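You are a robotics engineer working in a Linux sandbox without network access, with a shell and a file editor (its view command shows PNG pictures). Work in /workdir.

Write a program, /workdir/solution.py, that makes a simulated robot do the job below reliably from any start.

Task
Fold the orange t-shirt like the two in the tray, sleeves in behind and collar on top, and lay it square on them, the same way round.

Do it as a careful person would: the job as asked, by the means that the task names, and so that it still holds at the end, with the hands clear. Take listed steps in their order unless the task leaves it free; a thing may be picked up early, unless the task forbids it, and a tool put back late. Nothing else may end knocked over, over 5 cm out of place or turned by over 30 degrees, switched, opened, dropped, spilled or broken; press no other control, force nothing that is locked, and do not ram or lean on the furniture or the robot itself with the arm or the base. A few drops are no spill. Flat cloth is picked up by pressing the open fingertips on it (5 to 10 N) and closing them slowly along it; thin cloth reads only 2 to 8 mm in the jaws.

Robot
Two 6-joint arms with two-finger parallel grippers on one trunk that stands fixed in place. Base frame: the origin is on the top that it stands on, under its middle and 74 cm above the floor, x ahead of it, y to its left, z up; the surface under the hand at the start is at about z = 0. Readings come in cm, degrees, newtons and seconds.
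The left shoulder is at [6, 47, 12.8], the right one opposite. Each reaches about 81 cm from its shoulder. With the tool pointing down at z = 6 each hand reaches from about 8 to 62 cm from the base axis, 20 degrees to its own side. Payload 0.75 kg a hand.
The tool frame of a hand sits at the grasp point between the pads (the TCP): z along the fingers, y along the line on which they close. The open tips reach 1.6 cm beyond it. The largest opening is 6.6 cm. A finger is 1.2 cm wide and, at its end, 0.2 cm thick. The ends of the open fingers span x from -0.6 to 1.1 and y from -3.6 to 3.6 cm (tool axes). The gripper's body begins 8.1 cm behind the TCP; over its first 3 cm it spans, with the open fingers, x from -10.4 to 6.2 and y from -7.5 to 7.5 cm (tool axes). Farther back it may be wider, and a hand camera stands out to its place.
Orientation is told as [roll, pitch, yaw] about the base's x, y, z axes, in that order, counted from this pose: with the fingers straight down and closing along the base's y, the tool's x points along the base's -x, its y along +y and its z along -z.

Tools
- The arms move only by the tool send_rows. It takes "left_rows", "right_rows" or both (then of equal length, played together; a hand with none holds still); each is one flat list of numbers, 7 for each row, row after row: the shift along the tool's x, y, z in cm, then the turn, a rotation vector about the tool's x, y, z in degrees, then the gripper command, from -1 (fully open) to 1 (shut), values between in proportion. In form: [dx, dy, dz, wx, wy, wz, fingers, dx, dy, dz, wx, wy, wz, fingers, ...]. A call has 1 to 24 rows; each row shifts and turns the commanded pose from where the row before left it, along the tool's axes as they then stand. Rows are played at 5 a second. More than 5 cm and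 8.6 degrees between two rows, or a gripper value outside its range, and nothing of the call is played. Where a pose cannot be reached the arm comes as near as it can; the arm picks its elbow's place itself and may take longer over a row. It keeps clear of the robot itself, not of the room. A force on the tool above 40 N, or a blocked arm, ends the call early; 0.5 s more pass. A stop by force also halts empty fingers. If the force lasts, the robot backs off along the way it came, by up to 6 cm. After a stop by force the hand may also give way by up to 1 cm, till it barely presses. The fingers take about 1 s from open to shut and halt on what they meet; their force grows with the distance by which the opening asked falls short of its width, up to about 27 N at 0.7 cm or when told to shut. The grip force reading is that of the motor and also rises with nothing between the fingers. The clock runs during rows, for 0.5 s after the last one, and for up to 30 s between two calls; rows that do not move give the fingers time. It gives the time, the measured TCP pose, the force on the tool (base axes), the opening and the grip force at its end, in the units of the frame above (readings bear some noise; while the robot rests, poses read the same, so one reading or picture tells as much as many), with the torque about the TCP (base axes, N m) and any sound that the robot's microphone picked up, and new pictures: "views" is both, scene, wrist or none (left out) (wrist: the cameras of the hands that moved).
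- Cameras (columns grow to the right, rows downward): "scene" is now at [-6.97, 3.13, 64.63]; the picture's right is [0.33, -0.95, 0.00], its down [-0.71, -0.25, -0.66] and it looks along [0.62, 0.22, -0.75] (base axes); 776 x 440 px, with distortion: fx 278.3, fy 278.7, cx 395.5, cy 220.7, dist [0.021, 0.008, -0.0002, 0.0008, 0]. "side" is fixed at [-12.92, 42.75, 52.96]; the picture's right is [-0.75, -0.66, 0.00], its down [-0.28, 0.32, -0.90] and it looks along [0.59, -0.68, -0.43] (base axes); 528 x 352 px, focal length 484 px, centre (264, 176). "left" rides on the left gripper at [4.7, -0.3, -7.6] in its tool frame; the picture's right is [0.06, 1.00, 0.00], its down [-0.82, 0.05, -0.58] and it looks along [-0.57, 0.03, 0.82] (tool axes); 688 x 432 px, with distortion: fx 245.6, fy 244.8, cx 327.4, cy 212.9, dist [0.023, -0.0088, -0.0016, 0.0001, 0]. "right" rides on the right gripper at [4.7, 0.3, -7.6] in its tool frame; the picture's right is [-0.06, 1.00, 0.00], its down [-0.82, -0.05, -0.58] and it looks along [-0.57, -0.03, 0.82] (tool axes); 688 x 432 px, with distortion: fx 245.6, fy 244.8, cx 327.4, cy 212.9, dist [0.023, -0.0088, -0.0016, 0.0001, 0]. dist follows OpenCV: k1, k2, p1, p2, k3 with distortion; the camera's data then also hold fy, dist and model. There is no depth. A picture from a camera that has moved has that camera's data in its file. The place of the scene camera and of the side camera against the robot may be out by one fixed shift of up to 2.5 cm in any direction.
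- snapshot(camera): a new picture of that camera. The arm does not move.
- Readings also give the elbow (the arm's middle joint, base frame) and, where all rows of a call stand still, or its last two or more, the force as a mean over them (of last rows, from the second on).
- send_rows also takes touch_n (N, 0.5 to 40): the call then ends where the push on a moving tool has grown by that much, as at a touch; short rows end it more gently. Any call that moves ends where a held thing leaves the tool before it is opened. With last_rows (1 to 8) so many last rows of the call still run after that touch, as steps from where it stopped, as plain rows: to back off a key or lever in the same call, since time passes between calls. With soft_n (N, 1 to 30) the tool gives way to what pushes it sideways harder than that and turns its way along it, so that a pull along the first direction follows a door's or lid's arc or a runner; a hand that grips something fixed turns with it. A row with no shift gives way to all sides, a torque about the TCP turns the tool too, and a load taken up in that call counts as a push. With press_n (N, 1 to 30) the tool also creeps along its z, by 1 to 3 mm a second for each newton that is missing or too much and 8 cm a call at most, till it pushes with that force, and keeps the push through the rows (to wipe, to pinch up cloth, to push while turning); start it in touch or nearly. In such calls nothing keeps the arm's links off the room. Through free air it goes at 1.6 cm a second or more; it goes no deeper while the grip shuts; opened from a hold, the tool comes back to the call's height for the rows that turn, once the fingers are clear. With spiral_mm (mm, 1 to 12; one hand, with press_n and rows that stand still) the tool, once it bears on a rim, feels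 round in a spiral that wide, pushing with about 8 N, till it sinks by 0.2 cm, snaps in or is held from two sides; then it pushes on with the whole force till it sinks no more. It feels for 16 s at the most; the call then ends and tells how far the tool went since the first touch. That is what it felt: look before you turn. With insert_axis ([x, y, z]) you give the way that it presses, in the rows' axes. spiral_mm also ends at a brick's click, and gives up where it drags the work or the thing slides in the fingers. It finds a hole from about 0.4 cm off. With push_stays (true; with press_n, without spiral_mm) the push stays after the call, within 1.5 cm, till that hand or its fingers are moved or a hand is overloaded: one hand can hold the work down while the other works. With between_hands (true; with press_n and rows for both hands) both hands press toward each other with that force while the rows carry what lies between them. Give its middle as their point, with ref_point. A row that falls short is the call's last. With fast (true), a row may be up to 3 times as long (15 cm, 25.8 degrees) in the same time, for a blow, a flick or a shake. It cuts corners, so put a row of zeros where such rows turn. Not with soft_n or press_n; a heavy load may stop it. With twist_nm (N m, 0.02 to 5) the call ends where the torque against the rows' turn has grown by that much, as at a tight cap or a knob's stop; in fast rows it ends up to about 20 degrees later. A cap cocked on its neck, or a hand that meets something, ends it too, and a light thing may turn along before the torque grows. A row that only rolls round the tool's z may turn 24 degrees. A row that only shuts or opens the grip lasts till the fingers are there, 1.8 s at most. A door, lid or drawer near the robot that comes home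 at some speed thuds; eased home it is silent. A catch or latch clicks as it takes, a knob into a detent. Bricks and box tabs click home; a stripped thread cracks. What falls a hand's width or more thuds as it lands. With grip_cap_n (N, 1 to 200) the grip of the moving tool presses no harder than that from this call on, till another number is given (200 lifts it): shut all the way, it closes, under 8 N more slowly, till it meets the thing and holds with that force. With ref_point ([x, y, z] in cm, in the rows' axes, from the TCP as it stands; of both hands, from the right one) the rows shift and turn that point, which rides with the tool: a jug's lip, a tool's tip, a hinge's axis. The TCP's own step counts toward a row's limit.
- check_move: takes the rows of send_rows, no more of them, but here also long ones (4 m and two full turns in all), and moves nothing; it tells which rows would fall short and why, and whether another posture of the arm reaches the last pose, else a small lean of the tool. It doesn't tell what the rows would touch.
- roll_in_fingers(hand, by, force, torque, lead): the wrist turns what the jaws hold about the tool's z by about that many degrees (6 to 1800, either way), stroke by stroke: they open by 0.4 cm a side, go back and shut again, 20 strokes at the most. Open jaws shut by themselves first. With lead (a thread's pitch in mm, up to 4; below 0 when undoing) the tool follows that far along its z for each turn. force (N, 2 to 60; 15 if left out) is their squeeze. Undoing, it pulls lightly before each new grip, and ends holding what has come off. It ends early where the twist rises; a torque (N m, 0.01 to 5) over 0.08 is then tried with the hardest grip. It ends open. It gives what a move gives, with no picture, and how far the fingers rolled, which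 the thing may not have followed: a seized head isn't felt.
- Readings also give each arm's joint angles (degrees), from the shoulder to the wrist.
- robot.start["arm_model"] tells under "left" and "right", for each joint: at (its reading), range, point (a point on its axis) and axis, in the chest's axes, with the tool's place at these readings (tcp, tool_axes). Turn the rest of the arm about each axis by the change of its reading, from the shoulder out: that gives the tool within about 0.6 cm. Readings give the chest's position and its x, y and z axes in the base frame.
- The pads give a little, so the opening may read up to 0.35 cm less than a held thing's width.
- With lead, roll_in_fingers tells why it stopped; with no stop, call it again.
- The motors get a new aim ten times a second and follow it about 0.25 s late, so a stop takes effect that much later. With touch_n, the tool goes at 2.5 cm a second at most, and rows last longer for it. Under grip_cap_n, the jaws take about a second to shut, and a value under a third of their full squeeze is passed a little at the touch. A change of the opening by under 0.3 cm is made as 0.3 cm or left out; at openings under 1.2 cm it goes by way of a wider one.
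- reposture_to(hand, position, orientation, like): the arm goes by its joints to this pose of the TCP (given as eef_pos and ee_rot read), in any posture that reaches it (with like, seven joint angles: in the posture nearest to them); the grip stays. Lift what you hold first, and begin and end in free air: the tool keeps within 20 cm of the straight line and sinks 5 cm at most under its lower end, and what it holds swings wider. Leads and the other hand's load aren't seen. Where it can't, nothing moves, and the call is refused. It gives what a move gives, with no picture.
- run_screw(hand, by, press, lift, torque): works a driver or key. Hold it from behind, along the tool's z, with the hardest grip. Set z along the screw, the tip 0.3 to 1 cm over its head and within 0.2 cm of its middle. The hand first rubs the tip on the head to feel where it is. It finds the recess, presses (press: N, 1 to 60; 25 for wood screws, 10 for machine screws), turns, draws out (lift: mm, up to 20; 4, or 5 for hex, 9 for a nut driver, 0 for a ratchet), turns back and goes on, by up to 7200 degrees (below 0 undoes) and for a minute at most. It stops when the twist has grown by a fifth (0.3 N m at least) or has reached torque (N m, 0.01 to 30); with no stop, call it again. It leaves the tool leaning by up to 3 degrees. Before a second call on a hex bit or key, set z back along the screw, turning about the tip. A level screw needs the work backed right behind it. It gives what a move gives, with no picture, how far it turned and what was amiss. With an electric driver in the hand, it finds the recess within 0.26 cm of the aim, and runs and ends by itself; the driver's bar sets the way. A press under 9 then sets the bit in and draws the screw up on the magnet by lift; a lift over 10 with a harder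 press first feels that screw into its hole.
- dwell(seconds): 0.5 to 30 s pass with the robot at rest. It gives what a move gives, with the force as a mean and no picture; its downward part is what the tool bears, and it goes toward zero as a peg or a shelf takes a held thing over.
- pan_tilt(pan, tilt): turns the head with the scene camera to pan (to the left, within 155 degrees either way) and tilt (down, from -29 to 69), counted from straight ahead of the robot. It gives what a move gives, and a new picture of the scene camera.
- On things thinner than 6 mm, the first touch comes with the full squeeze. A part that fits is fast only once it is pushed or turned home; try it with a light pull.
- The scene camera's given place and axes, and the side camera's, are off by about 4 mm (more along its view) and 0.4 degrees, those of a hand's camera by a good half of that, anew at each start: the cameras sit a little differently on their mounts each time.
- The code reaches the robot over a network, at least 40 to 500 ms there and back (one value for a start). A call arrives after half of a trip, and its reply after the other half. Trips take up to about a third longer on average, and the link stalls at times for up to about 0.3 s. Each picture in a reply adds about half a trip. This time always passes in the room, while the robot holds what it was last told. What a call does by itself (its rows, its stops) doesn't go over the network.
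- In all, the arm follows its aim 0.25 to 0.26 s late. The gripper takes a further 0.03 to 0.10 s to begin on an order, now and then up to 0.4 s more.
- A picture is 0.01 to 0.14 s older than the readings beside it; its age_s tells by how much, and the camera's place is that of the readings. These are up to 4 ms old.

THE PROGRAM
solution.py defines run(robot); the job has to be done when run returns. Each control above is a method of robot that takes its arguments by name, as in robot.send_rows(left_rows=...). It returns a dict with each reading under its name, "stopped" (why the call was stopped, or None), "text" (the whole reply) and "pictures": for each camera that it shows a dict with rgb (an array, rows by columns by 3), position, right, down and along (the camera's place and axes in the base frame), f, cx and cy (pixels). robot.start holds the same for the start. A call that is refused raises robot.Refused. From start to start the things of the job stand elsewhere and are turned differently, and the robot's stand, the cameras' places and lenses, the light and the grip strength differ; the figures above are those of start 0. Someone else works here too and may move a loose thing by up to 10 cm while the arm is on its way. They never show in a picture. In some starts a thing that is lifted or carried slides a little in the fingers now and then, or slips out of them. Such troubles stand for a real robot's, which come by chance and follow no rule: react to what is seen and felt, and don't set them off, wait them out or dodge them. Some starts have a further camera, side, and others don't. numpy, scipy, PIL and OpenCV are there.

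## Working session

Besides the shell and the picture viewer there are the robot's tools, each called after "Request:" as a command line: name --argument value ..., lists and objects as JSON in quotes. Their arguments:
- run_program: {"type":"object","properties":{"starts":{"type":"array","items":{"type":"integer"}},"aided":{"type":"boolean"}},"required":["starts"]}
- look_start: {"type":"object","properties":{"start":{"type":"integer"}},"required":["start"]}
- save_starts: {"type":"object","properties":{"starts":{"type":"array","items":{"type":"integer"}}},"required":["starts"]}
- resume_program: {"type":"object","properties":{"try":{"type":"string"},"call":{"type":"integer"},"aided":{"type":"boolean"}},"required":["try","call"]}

Start 0 reads:
time_s: 0.0
left_eef_pos: [33.14, 12.59, 24.27]
left_ee_rot: [0.6, 0.4, -0.1]
left_wrist_force: [-0.9, -0.5, 0.6]
left_torque: [0.02, 0.03, 0.02]
left_gripper_width: 6.6
left_grasp_force: 0.0
left_joint angles: [51.8, 16.9, 0.0, 64.6, 0.0, 99.2, 51.6]
left_elbow: [14.89, 35.71, 39.81]
right_eef_pos: [31.41, -16.38, 24.24]
right_ee_rot: [-0.6, 0.5, 0.0]
right_wrist_force: [-0.1, 1.0, 0.3]
right_torque: [-0.01, -0.01, 0.0]
right_gripper_width: 6.6
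right_grasp_force: 0.0
right_joint angles: [50.3, 8.2, 0.0, 76.9, 0.0, 95.7, 50.3]
right_elbow: [12.5, -39.2, 41.59]
chest position: [-0.01, -0.01, 12.81]
chest axes: [[1.0, -0.0003, 0.0], [0.0003, 1.0, 0.0], [0.0, 0.0, 1.0]]
head pan, tilt: [19.1, 48.6]
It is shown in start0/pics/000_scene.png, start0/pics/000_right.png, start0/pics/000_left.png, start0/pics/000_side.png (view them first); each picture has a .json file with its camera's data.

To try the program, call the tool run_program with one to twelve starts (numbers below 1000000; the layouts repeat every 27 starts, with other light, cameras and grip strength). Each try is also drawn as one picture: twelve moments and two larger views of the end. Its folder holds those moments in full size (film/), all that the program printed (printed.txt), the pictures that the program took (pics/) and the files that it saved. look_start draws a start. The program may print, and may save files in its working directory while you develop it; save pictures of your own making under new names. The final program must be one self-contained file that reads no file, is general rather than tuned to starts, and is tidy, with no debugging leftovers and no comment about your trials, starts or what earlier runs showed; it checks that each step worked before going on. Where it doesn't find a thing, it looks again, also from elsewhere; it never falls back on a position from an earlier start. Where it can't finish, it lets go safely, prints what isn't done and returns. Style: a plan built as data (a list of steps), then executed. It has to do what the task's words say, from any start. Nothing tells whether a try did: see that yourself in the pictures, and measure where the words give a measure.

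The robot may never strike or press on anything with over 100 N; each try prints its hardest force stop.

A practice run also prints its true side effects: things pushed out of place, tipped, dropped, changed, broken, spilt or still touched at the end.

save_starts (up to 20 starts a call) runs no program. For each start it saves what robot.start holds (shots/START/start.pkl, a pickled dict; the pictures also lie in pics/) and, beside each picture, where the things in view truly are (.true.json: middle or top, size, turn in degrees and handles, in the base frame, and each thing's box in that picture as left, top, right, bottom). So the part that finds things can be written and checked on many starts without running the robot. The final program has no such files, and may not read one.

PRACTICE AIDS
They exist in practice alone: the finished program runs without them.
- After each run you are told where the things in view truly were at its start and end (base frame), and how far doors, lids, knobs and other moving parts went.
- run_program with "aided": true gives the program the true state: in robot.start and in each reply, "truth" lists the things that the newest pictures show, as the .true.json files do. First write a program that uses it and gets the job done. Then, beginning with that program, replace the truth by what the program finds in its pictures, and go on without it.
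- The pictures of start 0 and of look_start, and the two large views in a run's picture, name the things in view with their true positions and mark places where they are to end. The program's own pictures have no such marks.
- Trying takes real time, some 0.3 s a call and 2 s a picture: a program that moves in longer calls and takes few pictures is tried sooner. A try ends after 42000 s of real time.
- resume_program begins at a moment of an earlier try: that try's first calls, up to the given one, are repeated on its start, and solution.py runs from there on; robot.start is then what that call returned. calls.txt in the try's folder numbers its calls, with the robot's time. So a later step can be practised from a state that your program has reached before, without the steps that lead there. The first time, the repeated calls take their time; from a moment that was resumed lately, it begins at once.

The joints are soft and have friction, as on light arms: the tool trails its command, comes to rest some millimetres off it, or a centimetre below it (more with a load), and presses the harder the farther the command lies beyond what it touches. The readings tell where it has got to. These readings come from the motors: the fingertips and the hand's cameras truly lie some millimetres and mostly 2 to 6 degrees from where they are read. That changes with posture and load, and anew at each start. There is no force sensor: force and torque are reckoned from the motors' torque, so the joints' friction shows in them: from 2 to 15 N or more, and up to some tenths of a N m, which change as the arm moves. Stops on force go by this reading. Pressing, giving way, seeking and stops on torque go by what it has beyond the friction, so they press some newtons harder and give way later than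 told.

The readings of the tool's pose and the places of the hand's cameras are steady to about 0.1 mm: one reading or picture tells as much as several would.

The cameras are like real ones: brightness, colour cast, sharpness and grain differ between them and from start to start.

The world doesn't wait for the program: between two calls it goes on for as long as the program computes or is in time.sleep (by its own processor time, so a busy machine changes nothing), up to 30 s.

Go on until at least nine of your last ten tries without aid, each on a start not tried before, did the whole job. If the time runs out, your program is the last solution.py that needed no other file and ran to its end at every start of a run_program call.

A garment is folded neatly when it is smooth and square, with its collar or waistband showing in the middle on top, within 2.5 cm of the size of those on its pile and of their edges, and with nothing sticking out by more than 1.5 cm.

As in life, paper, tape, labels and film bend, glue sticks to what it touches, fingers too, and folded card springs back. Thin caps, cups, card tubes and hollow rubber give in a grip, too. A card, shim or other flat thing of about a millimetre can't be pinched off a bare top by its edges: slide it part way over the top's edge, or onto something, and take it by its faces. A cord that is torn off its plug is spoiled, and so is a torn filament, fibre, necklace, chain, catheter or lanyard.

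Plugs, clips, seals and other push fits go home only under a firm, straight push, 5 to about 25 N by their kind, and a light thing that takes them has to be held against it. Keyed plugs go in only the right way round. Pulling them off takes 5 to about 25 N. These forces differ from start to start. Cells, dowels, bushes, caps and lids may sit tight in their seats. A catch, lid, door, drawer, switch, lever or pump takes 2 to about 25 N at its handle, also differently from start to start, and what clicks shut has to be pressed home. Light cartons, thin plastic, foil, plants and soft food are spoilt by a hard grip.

```bash
cd /workdir; ls -laR . | head -50; cat start0/pics/*.json; nproc; free -g; python3 -c "import cv2, scipy, numpy; print(cv2.__version__, scipy.__version__, numpy.__version__)"; pip list 2>/dev/null
```

```text
.:
total 16
drwxr-xr-x  4 agent agent 4096 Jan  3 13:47 .
drwxr-xr-x 22 root  root  4096 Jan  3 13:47 ..
drwxr-xr-x  2 agent agent 4096 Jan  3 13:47 pics
drwxr-xr-x  3 agent agent 4096 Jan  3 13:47 start0

./pics:
total 8
drwxr-xr-x 2 agent agent 4096 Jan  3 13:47 .
drwxr-xr-x 4 agent agent 4096 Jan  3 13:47 ..

./start0:
total 12
drwxr-xr-x 3 agent agent 4096 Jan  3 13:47 .
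drwxr-xr-x 4 agent agent 4096 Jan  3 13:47 ..
drwxr-xr-x 2 agent agent 4096 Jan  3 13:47 pics

./start0/pics:
total 1704
drwxr-xr-x 2 agent agent   4096 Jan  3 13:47 .
drwxr-xr-x 3 agent agent   4096 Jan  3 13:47 ..
-rw-r--r-- 1 agent agent    272 Jan  1  1970 000_left.json
-rw-r--r-- 1 agent agent 362379 Jan  1  1970 000_left.png
-rw-r--r-- 1 agent agent    275 Jan  1  1970 000_right.json
-rw-r--r-- 1 agent agent 421472 Jan  1  1970 000_right.png
-rw-r--r-- 1 agent agent    269 Jan  1  1970 000_scene.json
-rw-r--r-- 1 agent agent 597223 Jan  1  1970 000_scene.png
-rw-r--r-- 1 agent agent    197 Jan  1  1970 000_side.json
-rw-r--r-- 1 agent agent 335224 Jan  1  1970 000_side.png
{"position": [28.56, 12.16, 31.87], "right": [-0.0584, 0.9982, 0.0109], "down": [0.8208, 0.0417, 0.5697], "along": [0.5681, 0.0422, -0.8219], "f": 245.6, "cx": 327.4, "cy": 212.9, "fy": 244.8, "dist": [0.023, -0.0088, -0.0016, 0.0001, 0], "model": "radial", "age_s": 0.04}{"position": [26.73, -15.92, 31.9], "right": [0.0599, 0.9982, -0.0102], "down": [0.8221, -0.0436, 0.5678], "along": [0.5663, -0.0423, -0.8231], "f": 245.6, "cx": 327.4, "cy": 212.9, "fy": 244.8, "dist": [0.023, -0.0088, -0.0016, 0.0001, 0], "model": "radial", "age_s": 0.042}{"position": [-6.97, 3.13, 64.63], "right": [0.3269, -0.9451, 0.0], "down": [-0.7092, -0.2453, -0.6609], "along": [0.6246, 0.216, -0.7505], "f": 278.3, "cx": 395.5, "cy": 220.7, "fy": 278.7, "dist": [0.021, 0.008, -0.0002, 0.0008, 0], "model": "radial", "age_s": 0.019}{"position": [-12.92, 42.75, 52.96], "right": [-0.7519, -0.6593, 0.0], "down": [-0.2844, 0.3243, -0.9022], "along": [0.5948, -0.6783, -0.4313], "f": 483.6, "cx": 264.0, "cy": 176.0, "age_s": 0.028}2
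               total        used        free      shared  buff/cache   available
Mem:               3           0           3           0           0           3
Swap:              0           0           0
4.12.0 1.16.1 2.3.5
```

View /workdir/start0/pics/000_scene.png

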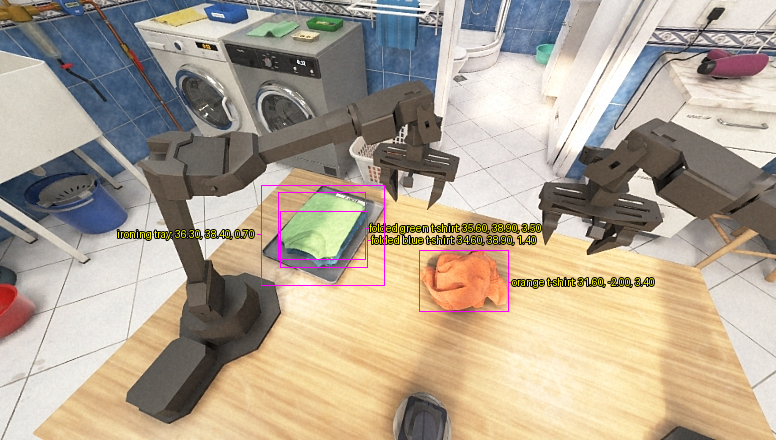

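View /workdir/start0/pics/000_right.png

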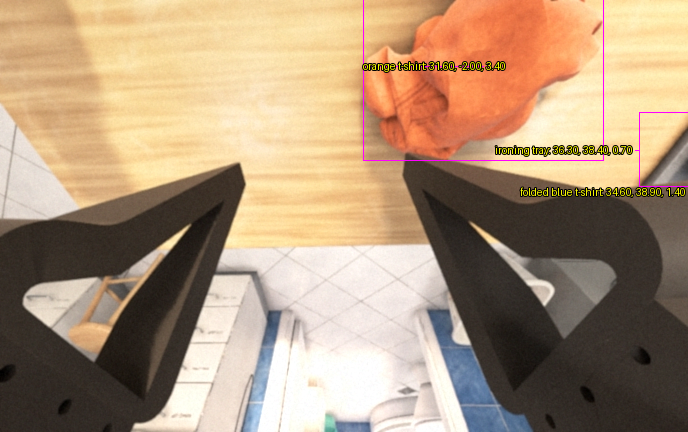

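View /workdir/start0/pics/000_left.png

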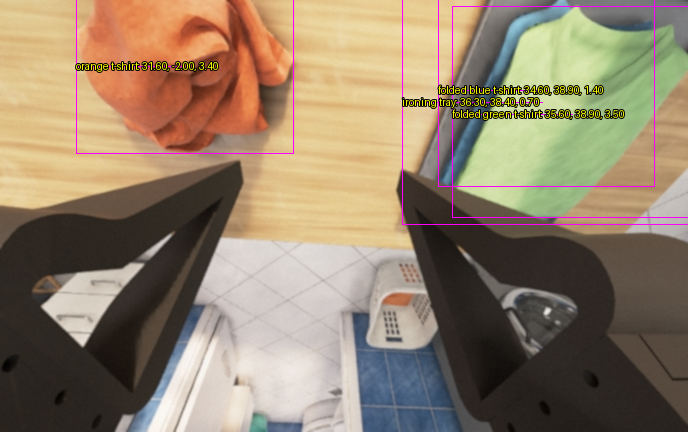

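View /workdir/start0/pics/000_side.png

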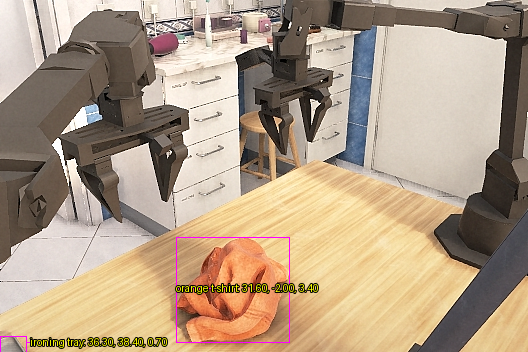

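Request:
save_starts --starts '[0,1,2,3,4,5,6,7,8,9,10,11,12,13,14,15,16,17,18,19]'

```text
shots/0: start.pkl, pics/000_scene.true.json, pics/000_right.true.json, pics/000_left.true.json, pics/000_side.true.json
shots/1: start.pkl, pics/000_scene.true.json, pics/000_right.true.json, pics/000_left.true.json, pics/000_side.true.json
shots/2: start.pkl, pics/000_scene.true.json, pics/000_right.true.json, pics/000_left.true.json, pics/000_side.true.json
shots/3: start.pkl, pics/000_scene.true.json, pics/000_right.true.json, pics/000_left.true.json, pics/000_side.true.json
shots/4: start.pkl, pics/000_scene.true.json, pics/000_right.true.json, pics/000_left.true.json, pics/000_side.true.json
shots/5: start.pkl, pics/000_scene.true.json, pics/000_right.true.json, pics/000_left.true.json, pics/000_side.true.json
shots/6: start.pkl, pics/000_scene.true.json, pics/000_right.true.json, pics/000_left.true.json, pics/000_side.true.json
shots/7: start.pkl, pics/000_scene.true.json, pics/000_right.true.json, pics/000_left.true.json, pics/000_side.true.json
shots/8: start.pkl, pics/000_scene.true.json, pics/000_right.true.json, pics/000_left.true.json, pics/000_side.true.json
shots/9: start.pkl, pics/000_scene.true.json, pics/000_right.true.json, pics/000_left.true.json, pics/000_side.true.json
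shots/10: start.pkl, pics/000_scene.true.json, pics/000_right.true.json, pics/000_left.true.json, pics/000_side.true.json
shots/11: start.pkl, pics/000_scene.true.json, pics/000_right.true.json, pics/000_left.true.json, pics/000_side.true.json
shots/12: start.pkl, pics/000_scene.true.json, pics/000_right.true.json, pics/000_left.true.json, pics/000_side.true.json
shots/13: start.pkl, pics/000_scene.true.json, pics/000_right.true.json, pics/000_left.true.json, pics/000_side.true.json
shots/14: start.pkl, pics/000_scene.true.json, pics/000_right.true.json, pics/000_left.true.json, pics/000_side.true.json
shots/15: start.pkl, pics/000_scene.true.json, pics/000_right.true.json, pics/000_left.true.json, pics/000_side.true.json
shots/16: start.pkl, pics/000_scene.true.json, pics/000_right.true.json, pics/000_left.true.json, pics/000_side.true.json
shots/17: start.pkl, pics/000_scene.true.json, pics/000_right.true.json, pics/000_left.true.json, pics/000_side.true.json
shots/18: start.pkl, pics/000_scene.true.json, pics/000_right.true.json, pics/000_left.true.json, pics/000_side.true.json
shots/19: start.pkl, pics/000_scene.true.json, pics/000_right.true.json, pics/000_left.true.json, pics/000_side.true.json
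```

Request:
save_starts --starts '[20,21,22,23,24,25,26,27,28,29,30,31,32,33,34,35,36,37,38,39]'

```text
shots/20: start.pkl, pics/000_scene.true.json, pics/000_right.true.json, pics/000_left.true.json, pics/000_side.true.json
shots/21: start.pkl, pics/000_scene.true.json, pics/000_right.true.json, pics/000_left.true.json, pics/000_side.true.json
shots/22: start.pkl, pics/000_scene.true.json, pics/000_right.true.json, pics/000_left.true.json, pics/000_side.true.json
shots/23: start.pkl, pics/000_scene.true.json, pics/000_right.true.json, pics/000_left.true.json, pics/000_side.true.json
shots/24: start.pkl, pics/000_scene.true.json, pics/000_right.true.json, pics/000_left.true.json, pics/000_side.true.json
shots/25: start.pkl, pics/000_scene.true.json, pics/000_right.true.json, pics/000_left.true.json, pics/000_side.true.json
shots/26: start.pkl, pics/000_scene.true.json, pics/000_right.true.json, pics/000_left.true.json, pics/000_side.true.json
shots/27: start.pkl, pics/000_scene.true.json, pics/000_right.true.json, pics/000_left.true.json, pics/000_side.true.json
shots/28: start.pkl, pics/000_scene.true.json, pics/000_right.true.json, pics/000_left.true.json, pics/000_side.true.json
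shots/29: start.pkl, pics/000_scene.true.json, pics/000_right.true.json, pics/000_left.true.json, pics/000_side.true.json
shots/30: start.pkl, pics/000_scene.true.json, pics/000_right.true.json, pics/000_left.true.json, pics/000_side.true.json
shots/31: start.pkl, pics/000_scene.true.json, pics/000_right.true.json, pics/000_left.true.json, pics/000_side.true.json
shots/32: start.pkl, pics/000_scene.true.json, pics/000_right.true.json, pics/000_left.true.json, pics/000_side.true.json
shots/33: start.pkl, pics/000_scene.true.json, pics/000_right.true.json, pics/000_left.true.json, pics/000_side.true.json
shots/34: start.pkl, pics/000_scene.true.json, pics/000_right.true.json, pics/000_left.true.json, pics/000_side.true.json
shots/35: start.pkl, pics/000_scene.true.json, pics/000_right.true.json, pics/000_left.true.json, pics/000_side.true.json
shots/36: start.pkl, pics/000_scene.true.json, pics/000_right.true.json, pics/000_left.true.json, pics/000_side.true.json
shots/37: start.pkl, pics/000_scene.true.json, pics/000_right.true.json, pics/000_left.true.json, pics/000_side.true.json
shots/38: start.pkl, pics/000_scene.true.json, pics/000_right.true.json, pics/000_left.true.json, pics/000_side.true.json
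shots/39: start.pkl, pics/000_scene.true.json, pics/000_right.true.json, pics/000_left.true.json, pics/000_side.true.json
```

```bash
cd /workdir; ls shots/0 shots/0/pics; cat shots/0/pics/000_scene.true.json; echo; python3 -c "
import pickle
s=pickle.load(open('shots/0/start.pkl','rb'))
for k,v in s.items():
    if k=='pictures':
        for c,p in v.items(): print(c,{a:(b if a!='rgb' else b.shape) for a,b in p.items()})
    else: print(k,repr(v))
"
mkdir -p tmp; python3 -c "
import cv2,numpy as np
for part in range(3):
    ims=[cv2.resize(cv2.imread(f'shots/{i}/pics/000_scene.png'),(660,374)) for i in range(part*9,part*9+9)]
    for i,im in enumerate(ims): cv2.putText(im,str(part*9+i),(5,25),0,1,(0,0,255),2)
    cv2.imwrite(f'tmp/m{part}.png',np.vstack([np.hstack(ims[r*3:r*3+3]) for r in range(3)]))
"; which gcc g++ cc clang; python3 -V; python3 -c "import numba" ; python3 -c "import torch"; python3 -c "import mujoco"; python3 -c "import matplotlib"; python3 -c "import sklearn"; lscpu | head -30
```

```text
shots/0:
pics
start.pkl

shots/0/pics:
000_left.json
000_left.png
000_left.true.json
000_right.json
000_right.png
000_right.true.json
000_scene.json
000_scene.png
000_scene.true.json
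000_side.json
000_side.png
000_side.true.json
{"time_s": 0.0, "things": [{"name": "orange t-shirt", "centre": [31.6, -2.0, 3.4], "corners": [[40.0, -6.9, 0.2], [30.5, 8.7, 0.7], [24.2, 3.3, 4.3], [29.1, -12.5, 1.0]], "top_z": 11.3, "own_corners": [[34.9, 1.8, 0.1], [32.6, -4.4, 0.1], [31.4, -11.4, 0.1], [30.4, 5.8, 0.1]], "lies_open": 0.18, "neck": [31.8, -5.3, 6.2], "box": [419, 250, 508, 311]}, {"name": "folded green t-shirt", "centre": [35.6, 38.9, 3.5], "size": [18.9, 22.9, 2.1], "yaw": 86.0, "tilt": 0, "foot_top_z": [2.5, 4.6], "box": [278, 192, 365, 259]}, {"name": "folded blue t-shirt", "centre": [34.6, 38.9, 1.4], "size": [18.9, 22.9, 2.1], "yaw": 84.0, "tilt": 0, "foot_top_z": [0.2, 2.6], "box": [280, 211, 367, 267]}, {"name": "ironing tray", "centre": [36.3, 38.4, 0.7], "size": [23.5, 30.0, 1.4], "yaw": 85.0, "tilt": 0, "foot_top_z": [0.0, 1.4], "box": [261, 185, 384, 285]}]}
stopped None
text 'time_s: 0.0\nleft_eef_pos: [33.14, 12.59, 24.27]\nleft_ee_rot: [0.6, 0.4, -0.1]\nleft_wrist_force: [-0.9, -0.5, 0.6]\nleft_torque: [0.02, 0.03, 0.02]\nleft_gripper_width: 6.6\nleft_grasp_force: 0.0\nleft_joint angles: [51.8, 16.9, 0.0, 64.6, 0.0, 99.2, 51.6]\nleft_elbow: [14.89, 35.71, 39.81]\nright_eef_pos: [31.41, -16.38, 24.24]\nright_ee_rot: [-0.6, 0.5, 0.0]\nright_wrist_force: [-0.1, 1.0, 0.3]\nright_torque: [-0.01, -0.01, 0.0]\nright_gripper_width: 6.6\nright_grasp_force: 0.0\nright_joint angles: [50.3, 8.2, 0.0, 76.9, 0.0, 95.7, 50.3]\nright_elbow: [12.5, -39.2, 41.59]\nchest position: [-0.01, -0.01, 12.81]\nchest axes: [[1.0, -0.0003, 0.0], [0.0003, 1.0, 0.0], [0.0, 0.0, 1.0]]\nhead pan, tilt: [19.1, 48.6]'
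time_s 0.0
left_eef_pos [33.14, 12.59, 24.27]
left_ee_rot [0.6, 0.4, -0.1]
left_wrist_force [-0.9, -0.5, 0.6]
left_torque [0.02, 0.03, 0.02]
left_gripper_width 6.6
left_grasp_force 0.0
left_joint angles [51.8, 16.9, 0.0, 64.6, 0.0, 99.2, 51.6]
left_elbow [14.89, 35.71, 39.81]
right_eef_pos [31.41, -16.38, 24.24]
right_ee_rot [-0.6, 0.5, 0.0]
right_wrist_force [-0.1, 1.0, 0.3]
right_torque [-0.01, -0.01, 0.0]
right_gripper_width 6.6
right_grasp_force 0.0
right_joint angles [50.3, 8.2, 0.0, 76.9, 0.0, 95.7, 50.3]
right_elbow [12.5, -39.2, 41.59]
chest position [-0.01, -0.01, 12.81]
chest axes [[1.0, -0.0003, 0.0], [0.0003, 1.0, 0.0], [0.0, 0.0, 1.0]]
head pan, tilt [19.1, 48.6]
scene {'position': array([-6.97,  3.13, 64.63]), 'right': array([ 0.3269, -0.9451,  0.    ]), 'down': array([-0.7092, -0.2453, -0.6609]), 'along': array([ 0.6246,  0.216 , -0.7505]), 'f': 278.3, 'cx': 395.5, 'cy': 220.7, 'fy': 278.7, 'dist': array([ 0.021 ,  0.008 , -0.0002,  0.0008,  0.    ]), 'model': 'radial', 'age_s': 0.019, 'rgb': (440, 776, 3)}
right {'position': array([ 26.73, -15.92,  31.9 ]), 'right': array([ 0.0599,  0.9982, -0.0102]), 'down': array([ 0.8221, -0.0436,  0.5678]), 'along': array([ 0.5663, -0.0423, -0.8231]), 'f': 245.6, 'cx': 327.4, 'cy': 212.9, 'fy': 244.8, 'dist': array([ 0.023 , -0.0088, -0.0016,  0.0001,  0.    ]), 'model': 'radial', 'age_s': 0.042, 'rgb': (432, 688, 3)}
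left {'position': array([28.56, 12.16, 31.87]), 'right': array([-0.0584,  0.9982,  0.0109]), 'down': array([0.8208, 0.0417, 0.5697]), 'along': array([ 0.5681,  0.0422, -0.8219]), 'f': 245.6, 'cx': 327.4, 'cy': 212.9, 'fy': 244.8, 'dist': array([ 0.023 , -0.0088, -0.0016,  0.0001,  0.    ]), 'model': 'radial', 'age_s': 0.04, 'rgb': (432, 688, 3)}
side {'position': array([-12.92,  42.75,  52.96]), 'right': array([-0.7519, -0.6593,  0.    ]), 'down': array([-0.2844,  0.3243, -0.9022]), 'along': array([ 0.5948, -0.6783, -0.4313]), 'f': 483.6, 'cx': 264.0, 'cy': 176.0, 'age_s': 0.028, 'rgb': (352, 528, 3)}
arm_model {'left': {'at': [51.75, 16.89, 0.01, 64.58, -0.01, 99.25, 51.65], 'range': [[-175.0, 175.0], [-104.0, 70.0], [0.0, 0.0], [2.0, 178.0], [-175.0, 175.0], [-105.0, 126.0], [-175.0, 175.0]], 'point': [[6.0, 47.0, -4.8], [6.0, 47.0, 0.0], [6.0, 47.0, 0.0], [14.92, 35.68, 26.98], [27.17, 20.15, 29.95], [33.29, 12.38, 31.43], [33.21, 12.48, 20.96]], 'axis': [[0.0, 0.0, -1.0], [0.7853, 0.6191, 0.0], [0.0, 0.0, 0.0], [0.7853, 0.6191, 0.0], [-0.6122, 0.7766, -0.1484], [0.7853, 0.6191, 0.0001], [0.0076, -0.0098, 0.9999]], 'slides': [False, False, False, False, False, False, False], 'tcp': [33.14, 12.58, 11.46], 'tool_axes': [[-1.0, 0.0009, 0.0068], [0.001, 1.0, 0.0098], [-0.0068, 0.0098, -0.9999]]}, 'right': {'at': [50.32, 8.21, 0.0, 76.91, 0.03, 95.68, 50.26], 'range': [[-175.0, 175.0], [-104.0, 70.0], [0.0, 0.0], [2.0, 178.0], [-175.0, 175.0], [-105.0, 126.0], [-175.0, 175.0]], 'point': [[6.0, -47.0, -4.8], [6.0, -47.0, 0.0], [6.0, -47.0, 0.0], [12.5, -39.17, 28.85], [25.22, -23.83, 30.55], [31.58, -16.16, 31.4], [31.49, -16.27, 20.93]], 'axis': [[0.0, 0.0, 1.0], [-0.7696, 0.6385, 0.0], [0.0, 0.0, 0.0], [-0.7696, 0.6385, 0.0], [0.6362, 0.7668, 0.0851], [-0.7696, 0.6385, 0.0005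], [-0.0093, -0.0105, -0.9999]], 'slides': [False, False, False, False, False, False, False], 'tcp': [31.41, -16.37, 11.43], 'tool_axes': [[-1.0, -0.0002, 0.0085], [-0.0003, 0.9999, -0.0105], [-0.0085, -0.0105, -0.9999]]}}
Python 3.13.15which: no gcc in (/usr/local/sbin:/usr/local/bin:/usr/sbin:/usr/bin:/sbin:/bin)
which: no g++ in (/usr/local/sbin:/usr/local/bin:/usr/sbin:/usr/bin:/sbin:/bin)
which: no cc in (/usr/local/sbin:/usr/local/bin:/usr/sbin:/usr/bin:/sbin:/bin)
which: no clang in (/usr/local/sbin:/usr/local/bin:/usr/sbin:/usr/bin:/sbin:/bin)
Traceback (most recent call last):
  File "<string>", line 1, in <module>
    import numba
ModuleNotFoundError: No module named 'numba'
Traceback (most recent call last):
  File "<string>", line 1, in <module>
    import torch
ModuleNotFoundError: No module named 'torch'
Traceback (most recent call last):
  File "<string>", line 1, in <module>
    import matplotlib
ModuleNotFoundError: No module named 'matplotlib'
Traceback (most recent call last):
  File "<string>", line 1, in <module>
    import sklearn
ModuleNotFoundError: No module named 'sklearn'
bash: lscpu: command not found
```

View /workdir/tmp/m0.png

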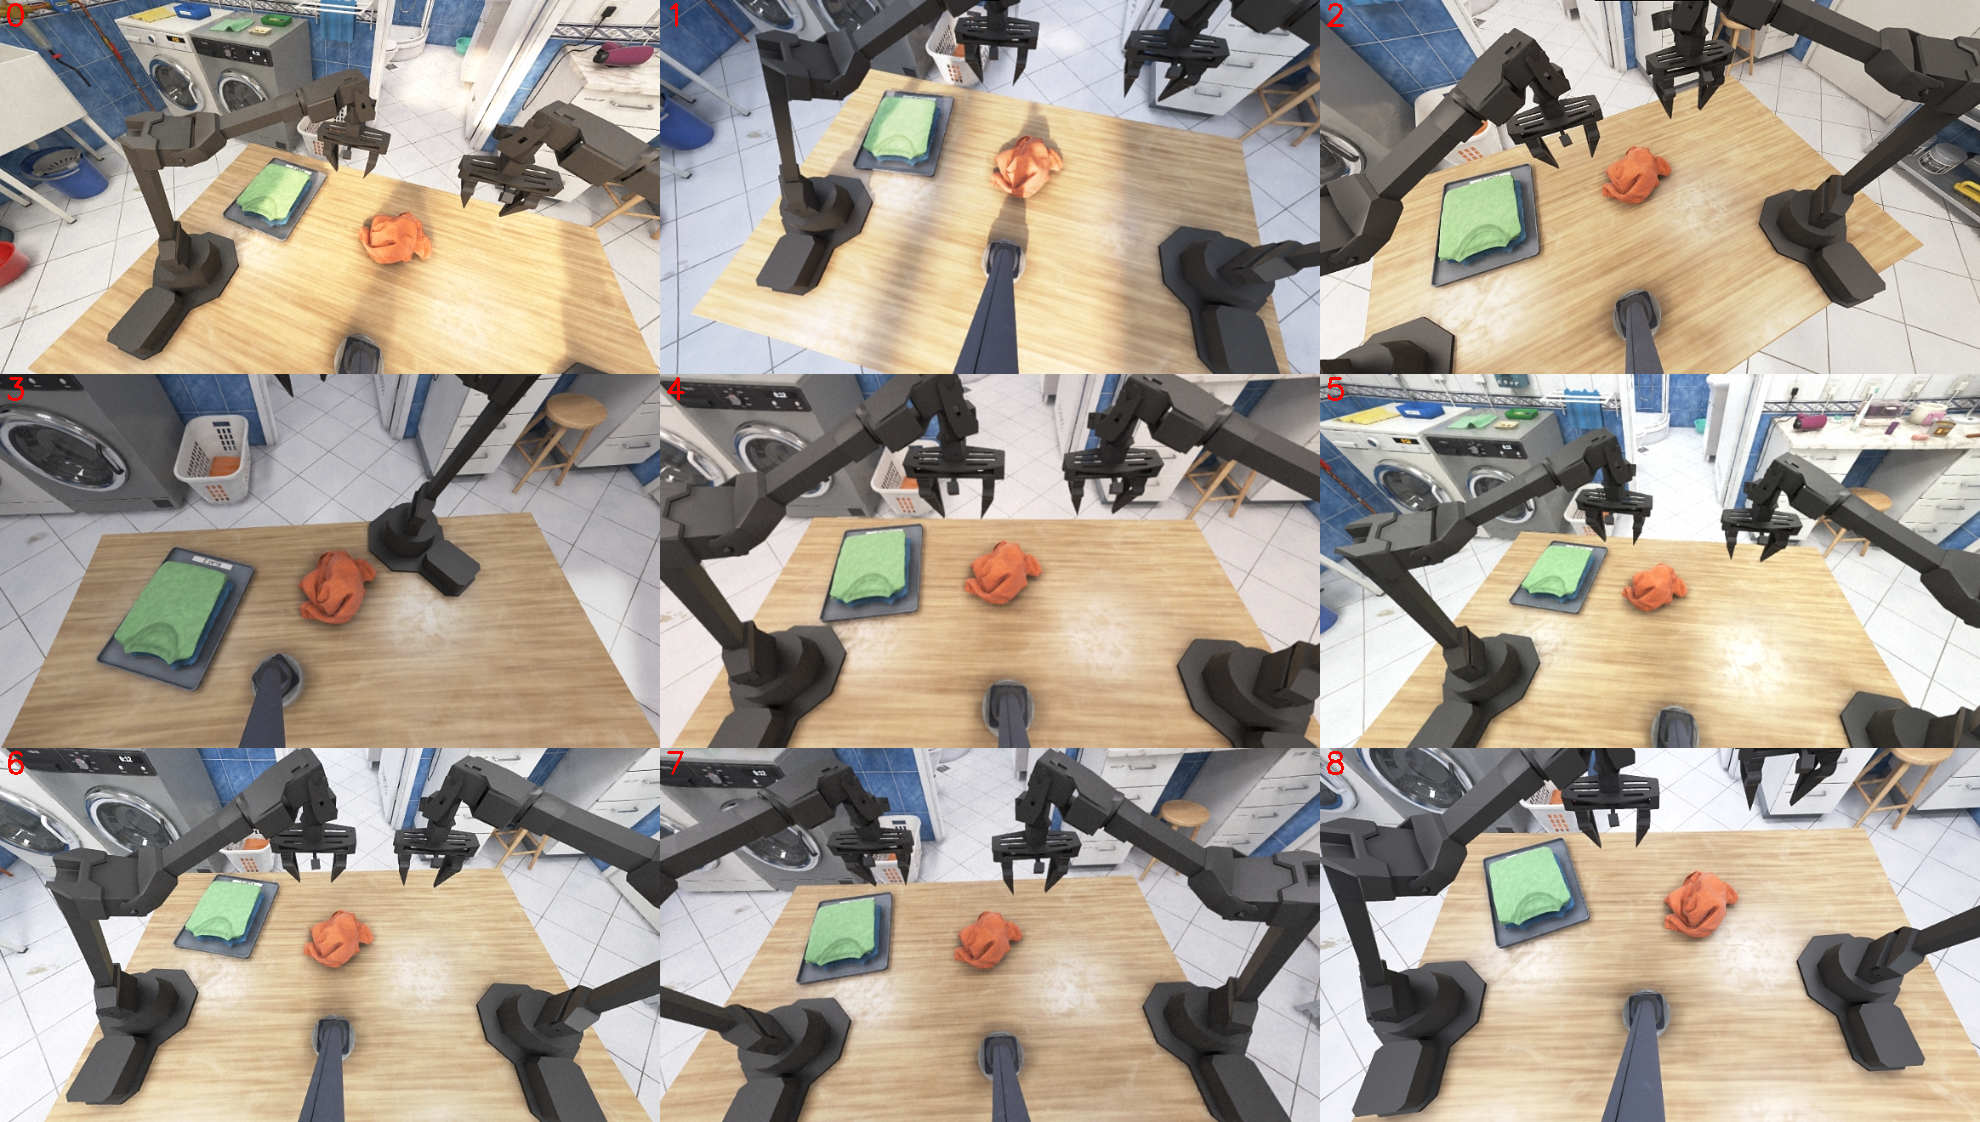

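View /workdir/tmp/m1.png

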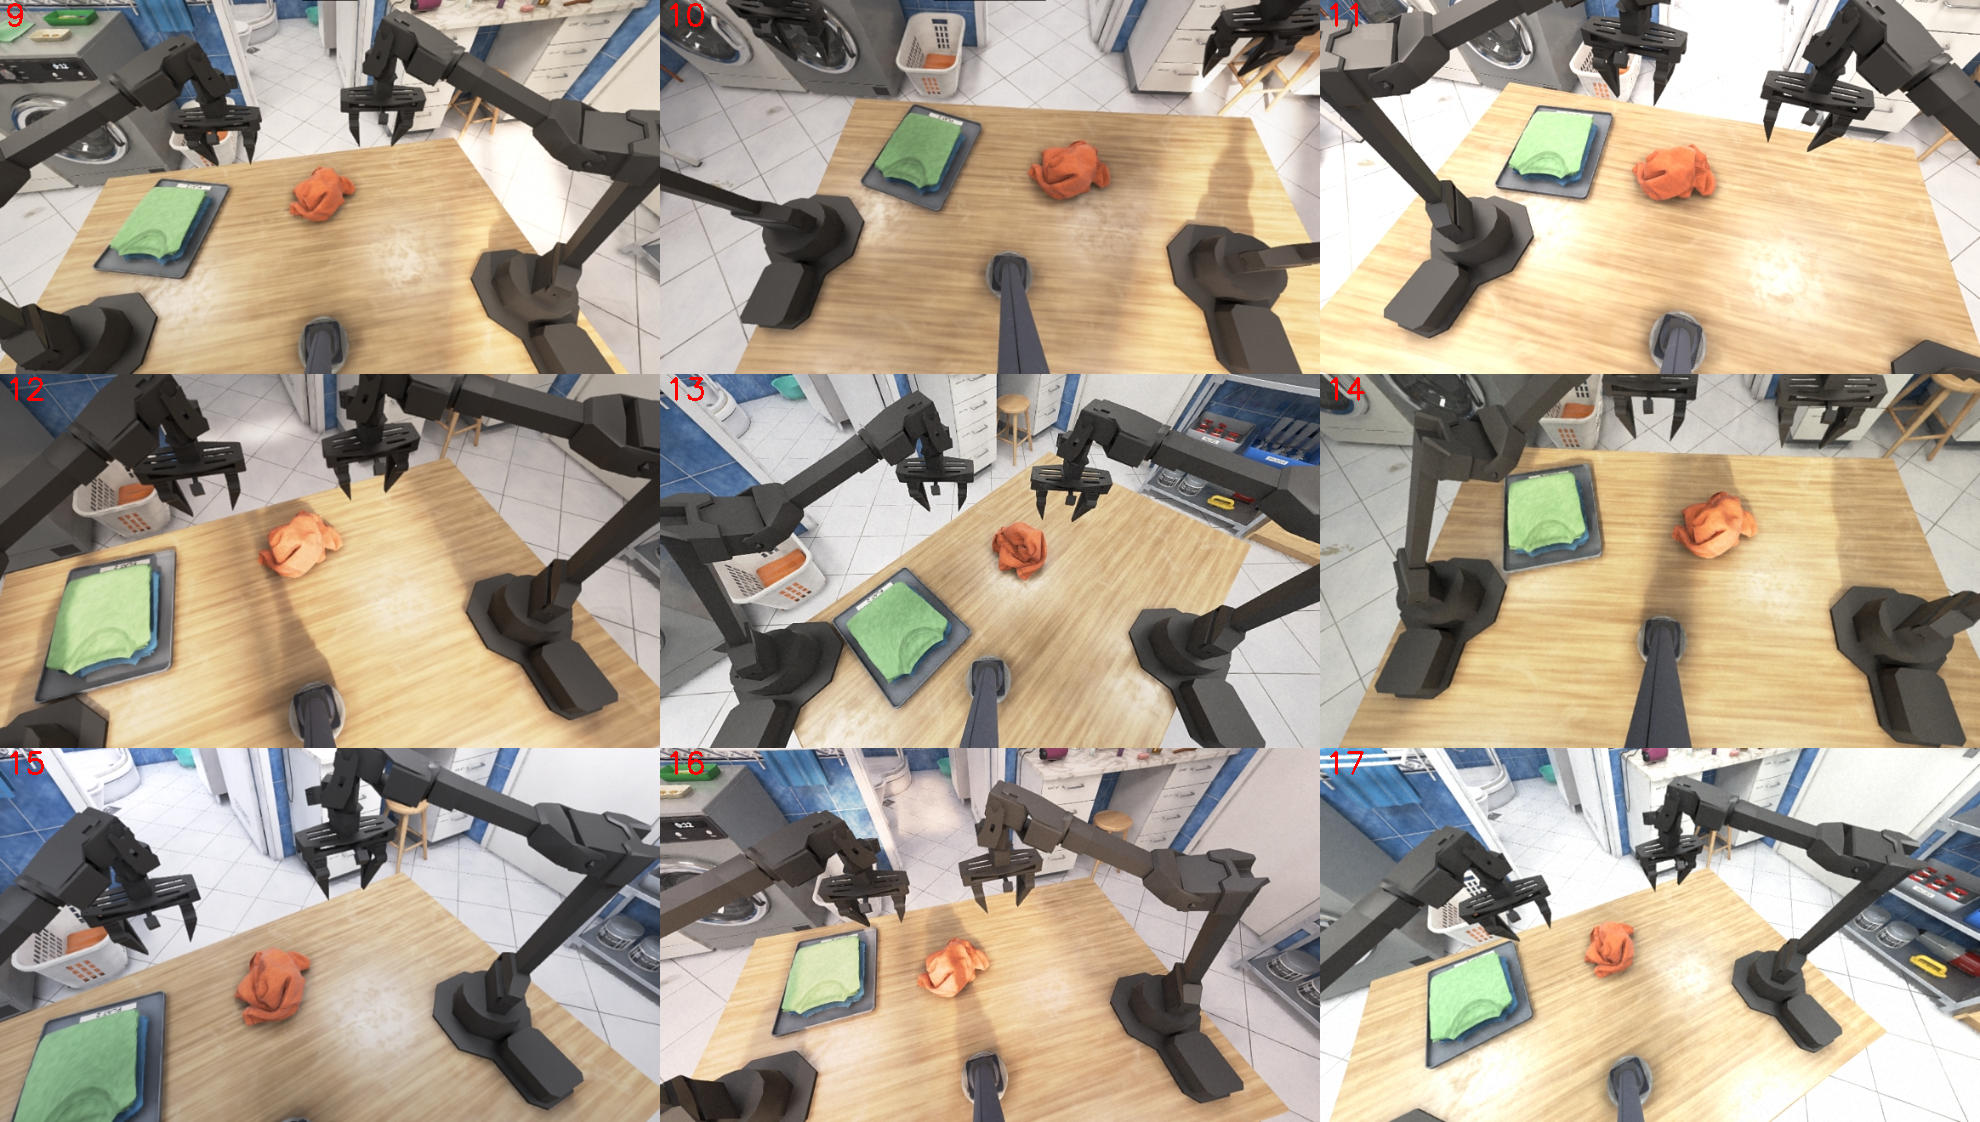

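View /workdir/tmp/m2.png

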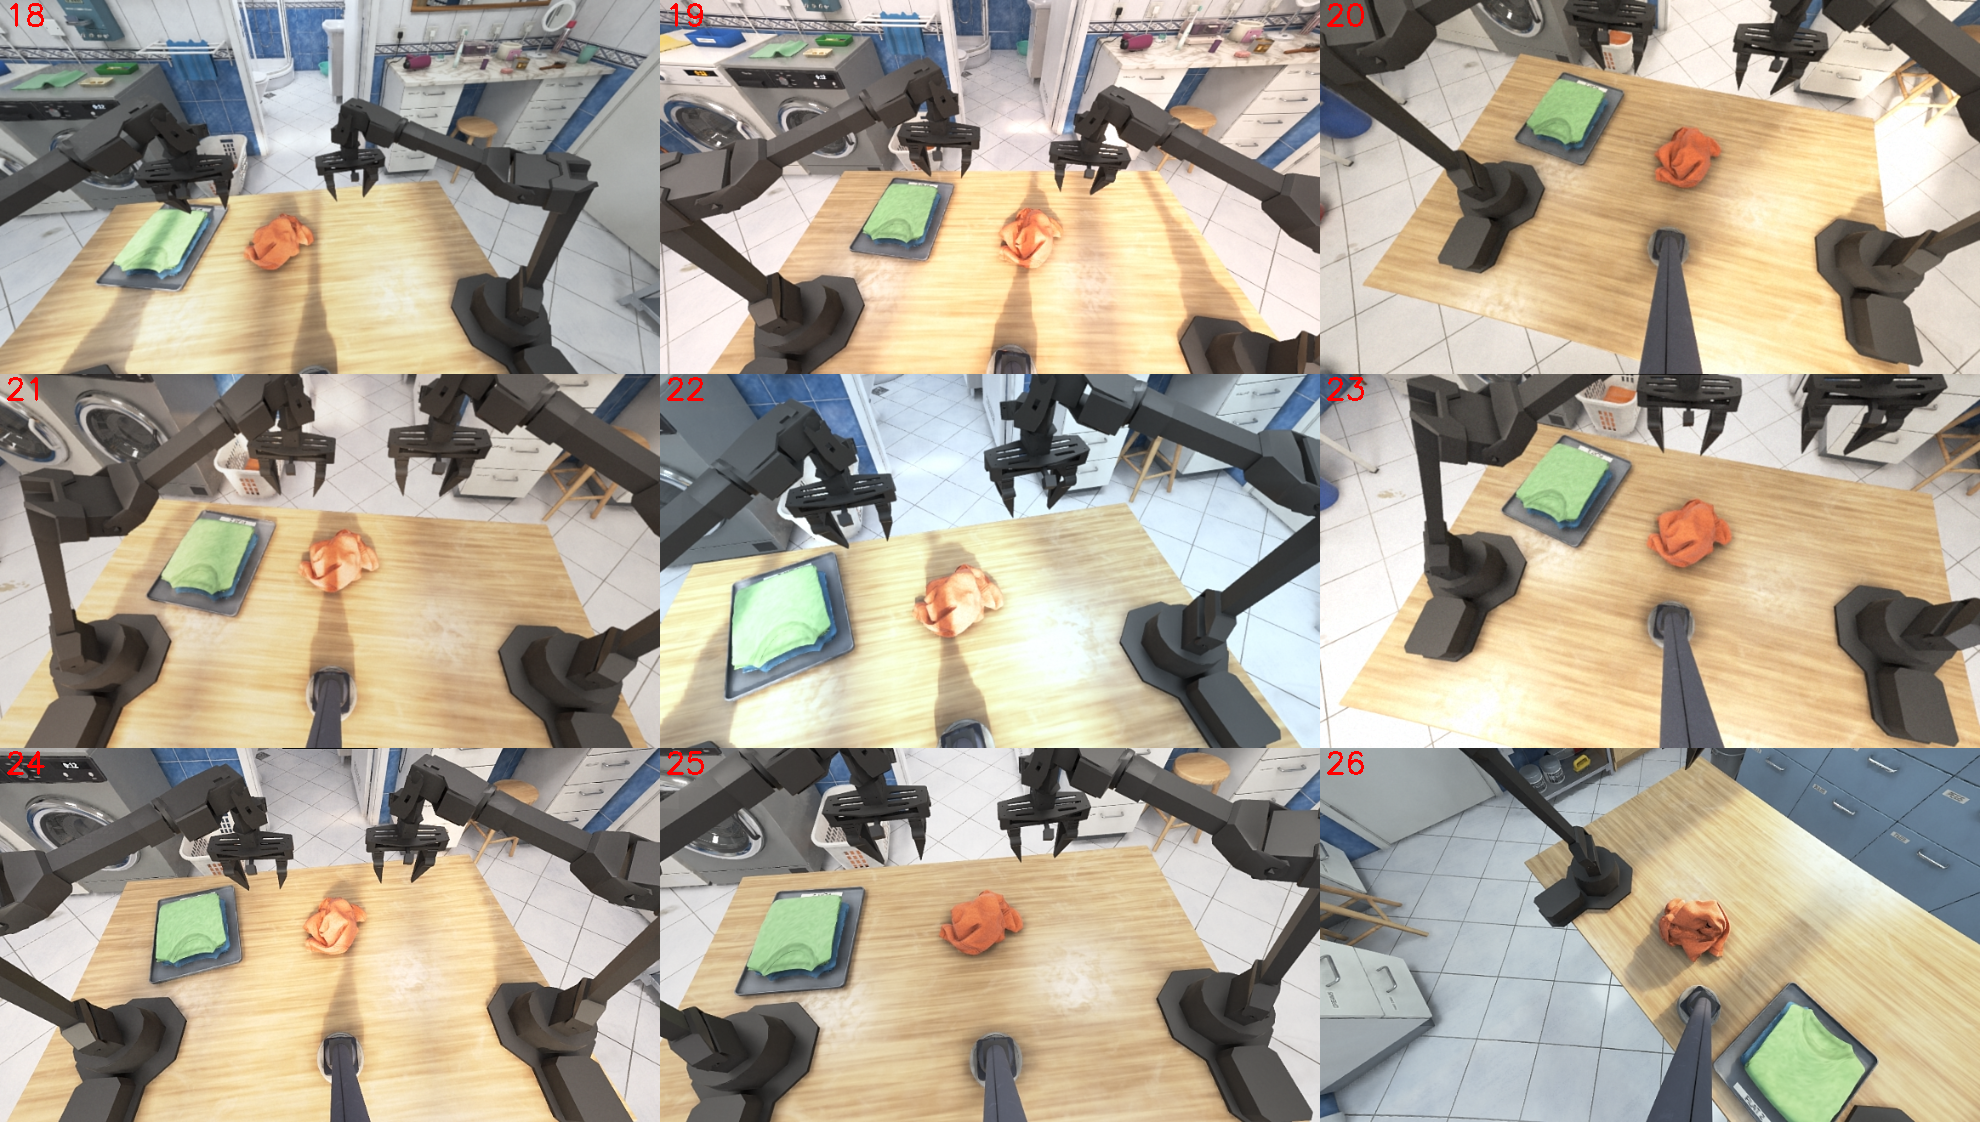

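```bash
cd /workdir; python3 -c "
import pickle,json,numpy as np
for i in range(40):
    s=pickle.load(open(f'shots/{i}/start.pkl','rb'))
    t={x['name']:x for x in json.load(open(f'shots/{i}/pics/000_scene.true.json'))['things']}
    o=t['orange t-shirt'];g=t['folded green t-shirt'];b=t['folded blue t-shirt'];tr=t['ironing tray']
    oc=np.array(o['own_corners'])[:,:2]
    print(i,o['centre'],'neck',o['neck'],'d',[round(float(np.linalg.norm(oc[a]-oc[c])),1) for a,c in((0,1),(1,2),(2,3),(3,0))],'a',round(float(np.degrees(np.arctan2(*(oc[3]-oc[2])[::-1])))),o['lies_open'],'|',g['centre'],g['size'],g['yaw'],b['centre'][:2],b['yaw'],tr['centre'][:2],tr['yaw'], len(t))
for i in range(40):
    s=pickle.load(open(f'shots/{i}/start.pkl','rb'))
    p=s['pictures'];print(i,list(p),p['scene']['position'],p['scene']['rgb'].shape,p['scene']['f'],s['head pan, tilt'],p['left']['rgb'].shape,p['left']['f'],s['arm_model']['left']['point'][0],s['arm_model']['right']['point'][0],s['left_eef_pos'],s['right_eef_pos'],s['chest position'], p['side']['position'] if 'side' in p else '')
"
```

```text
0 [31.6, -2.0, 3.4] neck [31.8, -5.3, 6.2] d [6.6, 7.1, 17.2, 6.0] a 93 0.18 | [35.6, 38.9, 3.5] [18.9, 22.9, 2.1] 86.0 [34.6, 38.9] 84.0 [36.3, 38.4] 85.0 4
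1 [26.5, -2.3, 3.4] neck [28.0, -5.2, 6.2] d [6.7, 7.1, 17.3, 6.0] a 119 0.18 | [33.9, 35.4, 3.5] [18.9, 22.9, 2.1] 93.0 [32.7, 34.4] 90.0 [34.6, 35.0] 92.0 4
2 [35.4, -10.6, 3.4] neck [35.8, -13.9, 6.2] d [6.7, 7.0, 17.3, 6.1] a 98 0.18 | [35.9, 30.4, 3.5] [18.9, 22.9, 2.1] 90.0 [34.9, 30.5] 88.0 [36.6, 29.9] 89.0 4Traceback (most recent call last):
  File "<string>", line 6, in <module>
    o=t['orange t-shirt'];g=t['folded green t-shirt'];b=t['folded blue t-shirt'];tr=t['ironing tray']
                                                                                    ~^^^^^^^^^^^^^^^^
KeyError: 'ironing tray'
```

Request:
look_start --start 26

```text
time_s: 0.0
left_eef_pos: [26.24, 36.82, 32.6]
left_ee_rot: [0.3, 0.4, -0.1]
left_wrist_force: [0.7, -0.6, 0.3]
left_torque: [0.0, 0.02, 0.04]
left_gripper_width: 6.6
left_grasp_force: 0.0
left_joint angles: [26.7, -21.7, 0.0, 92.9, 0.0, 109.4, 26.6]
left_elbow: [1.0, 49.49, 42.91]
right_eef_pos: [39.53, -47.02, 20.39]
right_ee_rot: [-0.1, 0.7, 0.3]
right_wrist_force: [-0.9, 0.5, -0.5]
right_torque: [-0.01, -0.02, 0.0]
right_gripper_width: 6.6
right_grasp_force: 0.1
right_joint angles: [0.1, -3.9, 0.0, 99.2, -0.1, 85.4, -0.3]
right_elbow: [9.88, -46.99, 43.09]
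chest position: [0.01, 0.02, 12.8]
chest axes: [[1.0, 0.0, 0.0], [0.0, 1.0, 0.0], [0.0, 0.0, 1.0]]
head pan, tilt: [46.3, 68.8]
pictures: runs/003_start26/pics/000_scene.png, runs/003_start26/pics/000_right.png, runs/003_start26/pics/000_left.png, runs/003_start26/pics/000_side.png
```

Request:
look_start --start 3

```text
time_s: 0.0
left_eef_pos: [39.53, 47.02, 20.4]
left_ee_rot: [0.2, 0.7, -0.3]
left_wrist_force: [0.4, -0.3, 0.5]
left_torque: [0.03, -0.01, 0.0]
left_gripper_width: 6.6
left_grasp_force: 0.0
left_joint angles: [0.1, -3.9, 0.0, 99.2, -0.2, 85.4, -0.3]
left_elbow: [9.9, 46.99, 43.09]
right_eef_pos: [28.71, -34.26, 36.74]
right_ee_rot: [-0.3, 0.4, -0.1]
right_wrist_force: [0.8, 0.0, 0.8]
right_torque: [-0.03, 0.02, -0.02]
right_gripper_width: 6.6
right_grasp_force: 0.0
right_joint angles: [29.3, -12.5, 0.0, 76.1, 0.0, 116.9, 29.3]
right_elbow: [5.41, -47.31, 43.39]
chest position: [-0.01, 0.0, 12.79]
chest axes: [[1.0, 0.0, 0.0], [0.0, 1.0, 0.0], [0.0, 0.0, 1.0]]
head pan, tilt: [-42.2, 60.8]
pictures: runs/004_start3/pics/000_scene.png, runs/004_start3/pics/000_right.png, runs/004_start3/pics/000_left.png, runs/004_start3/pics/000_side.png
```

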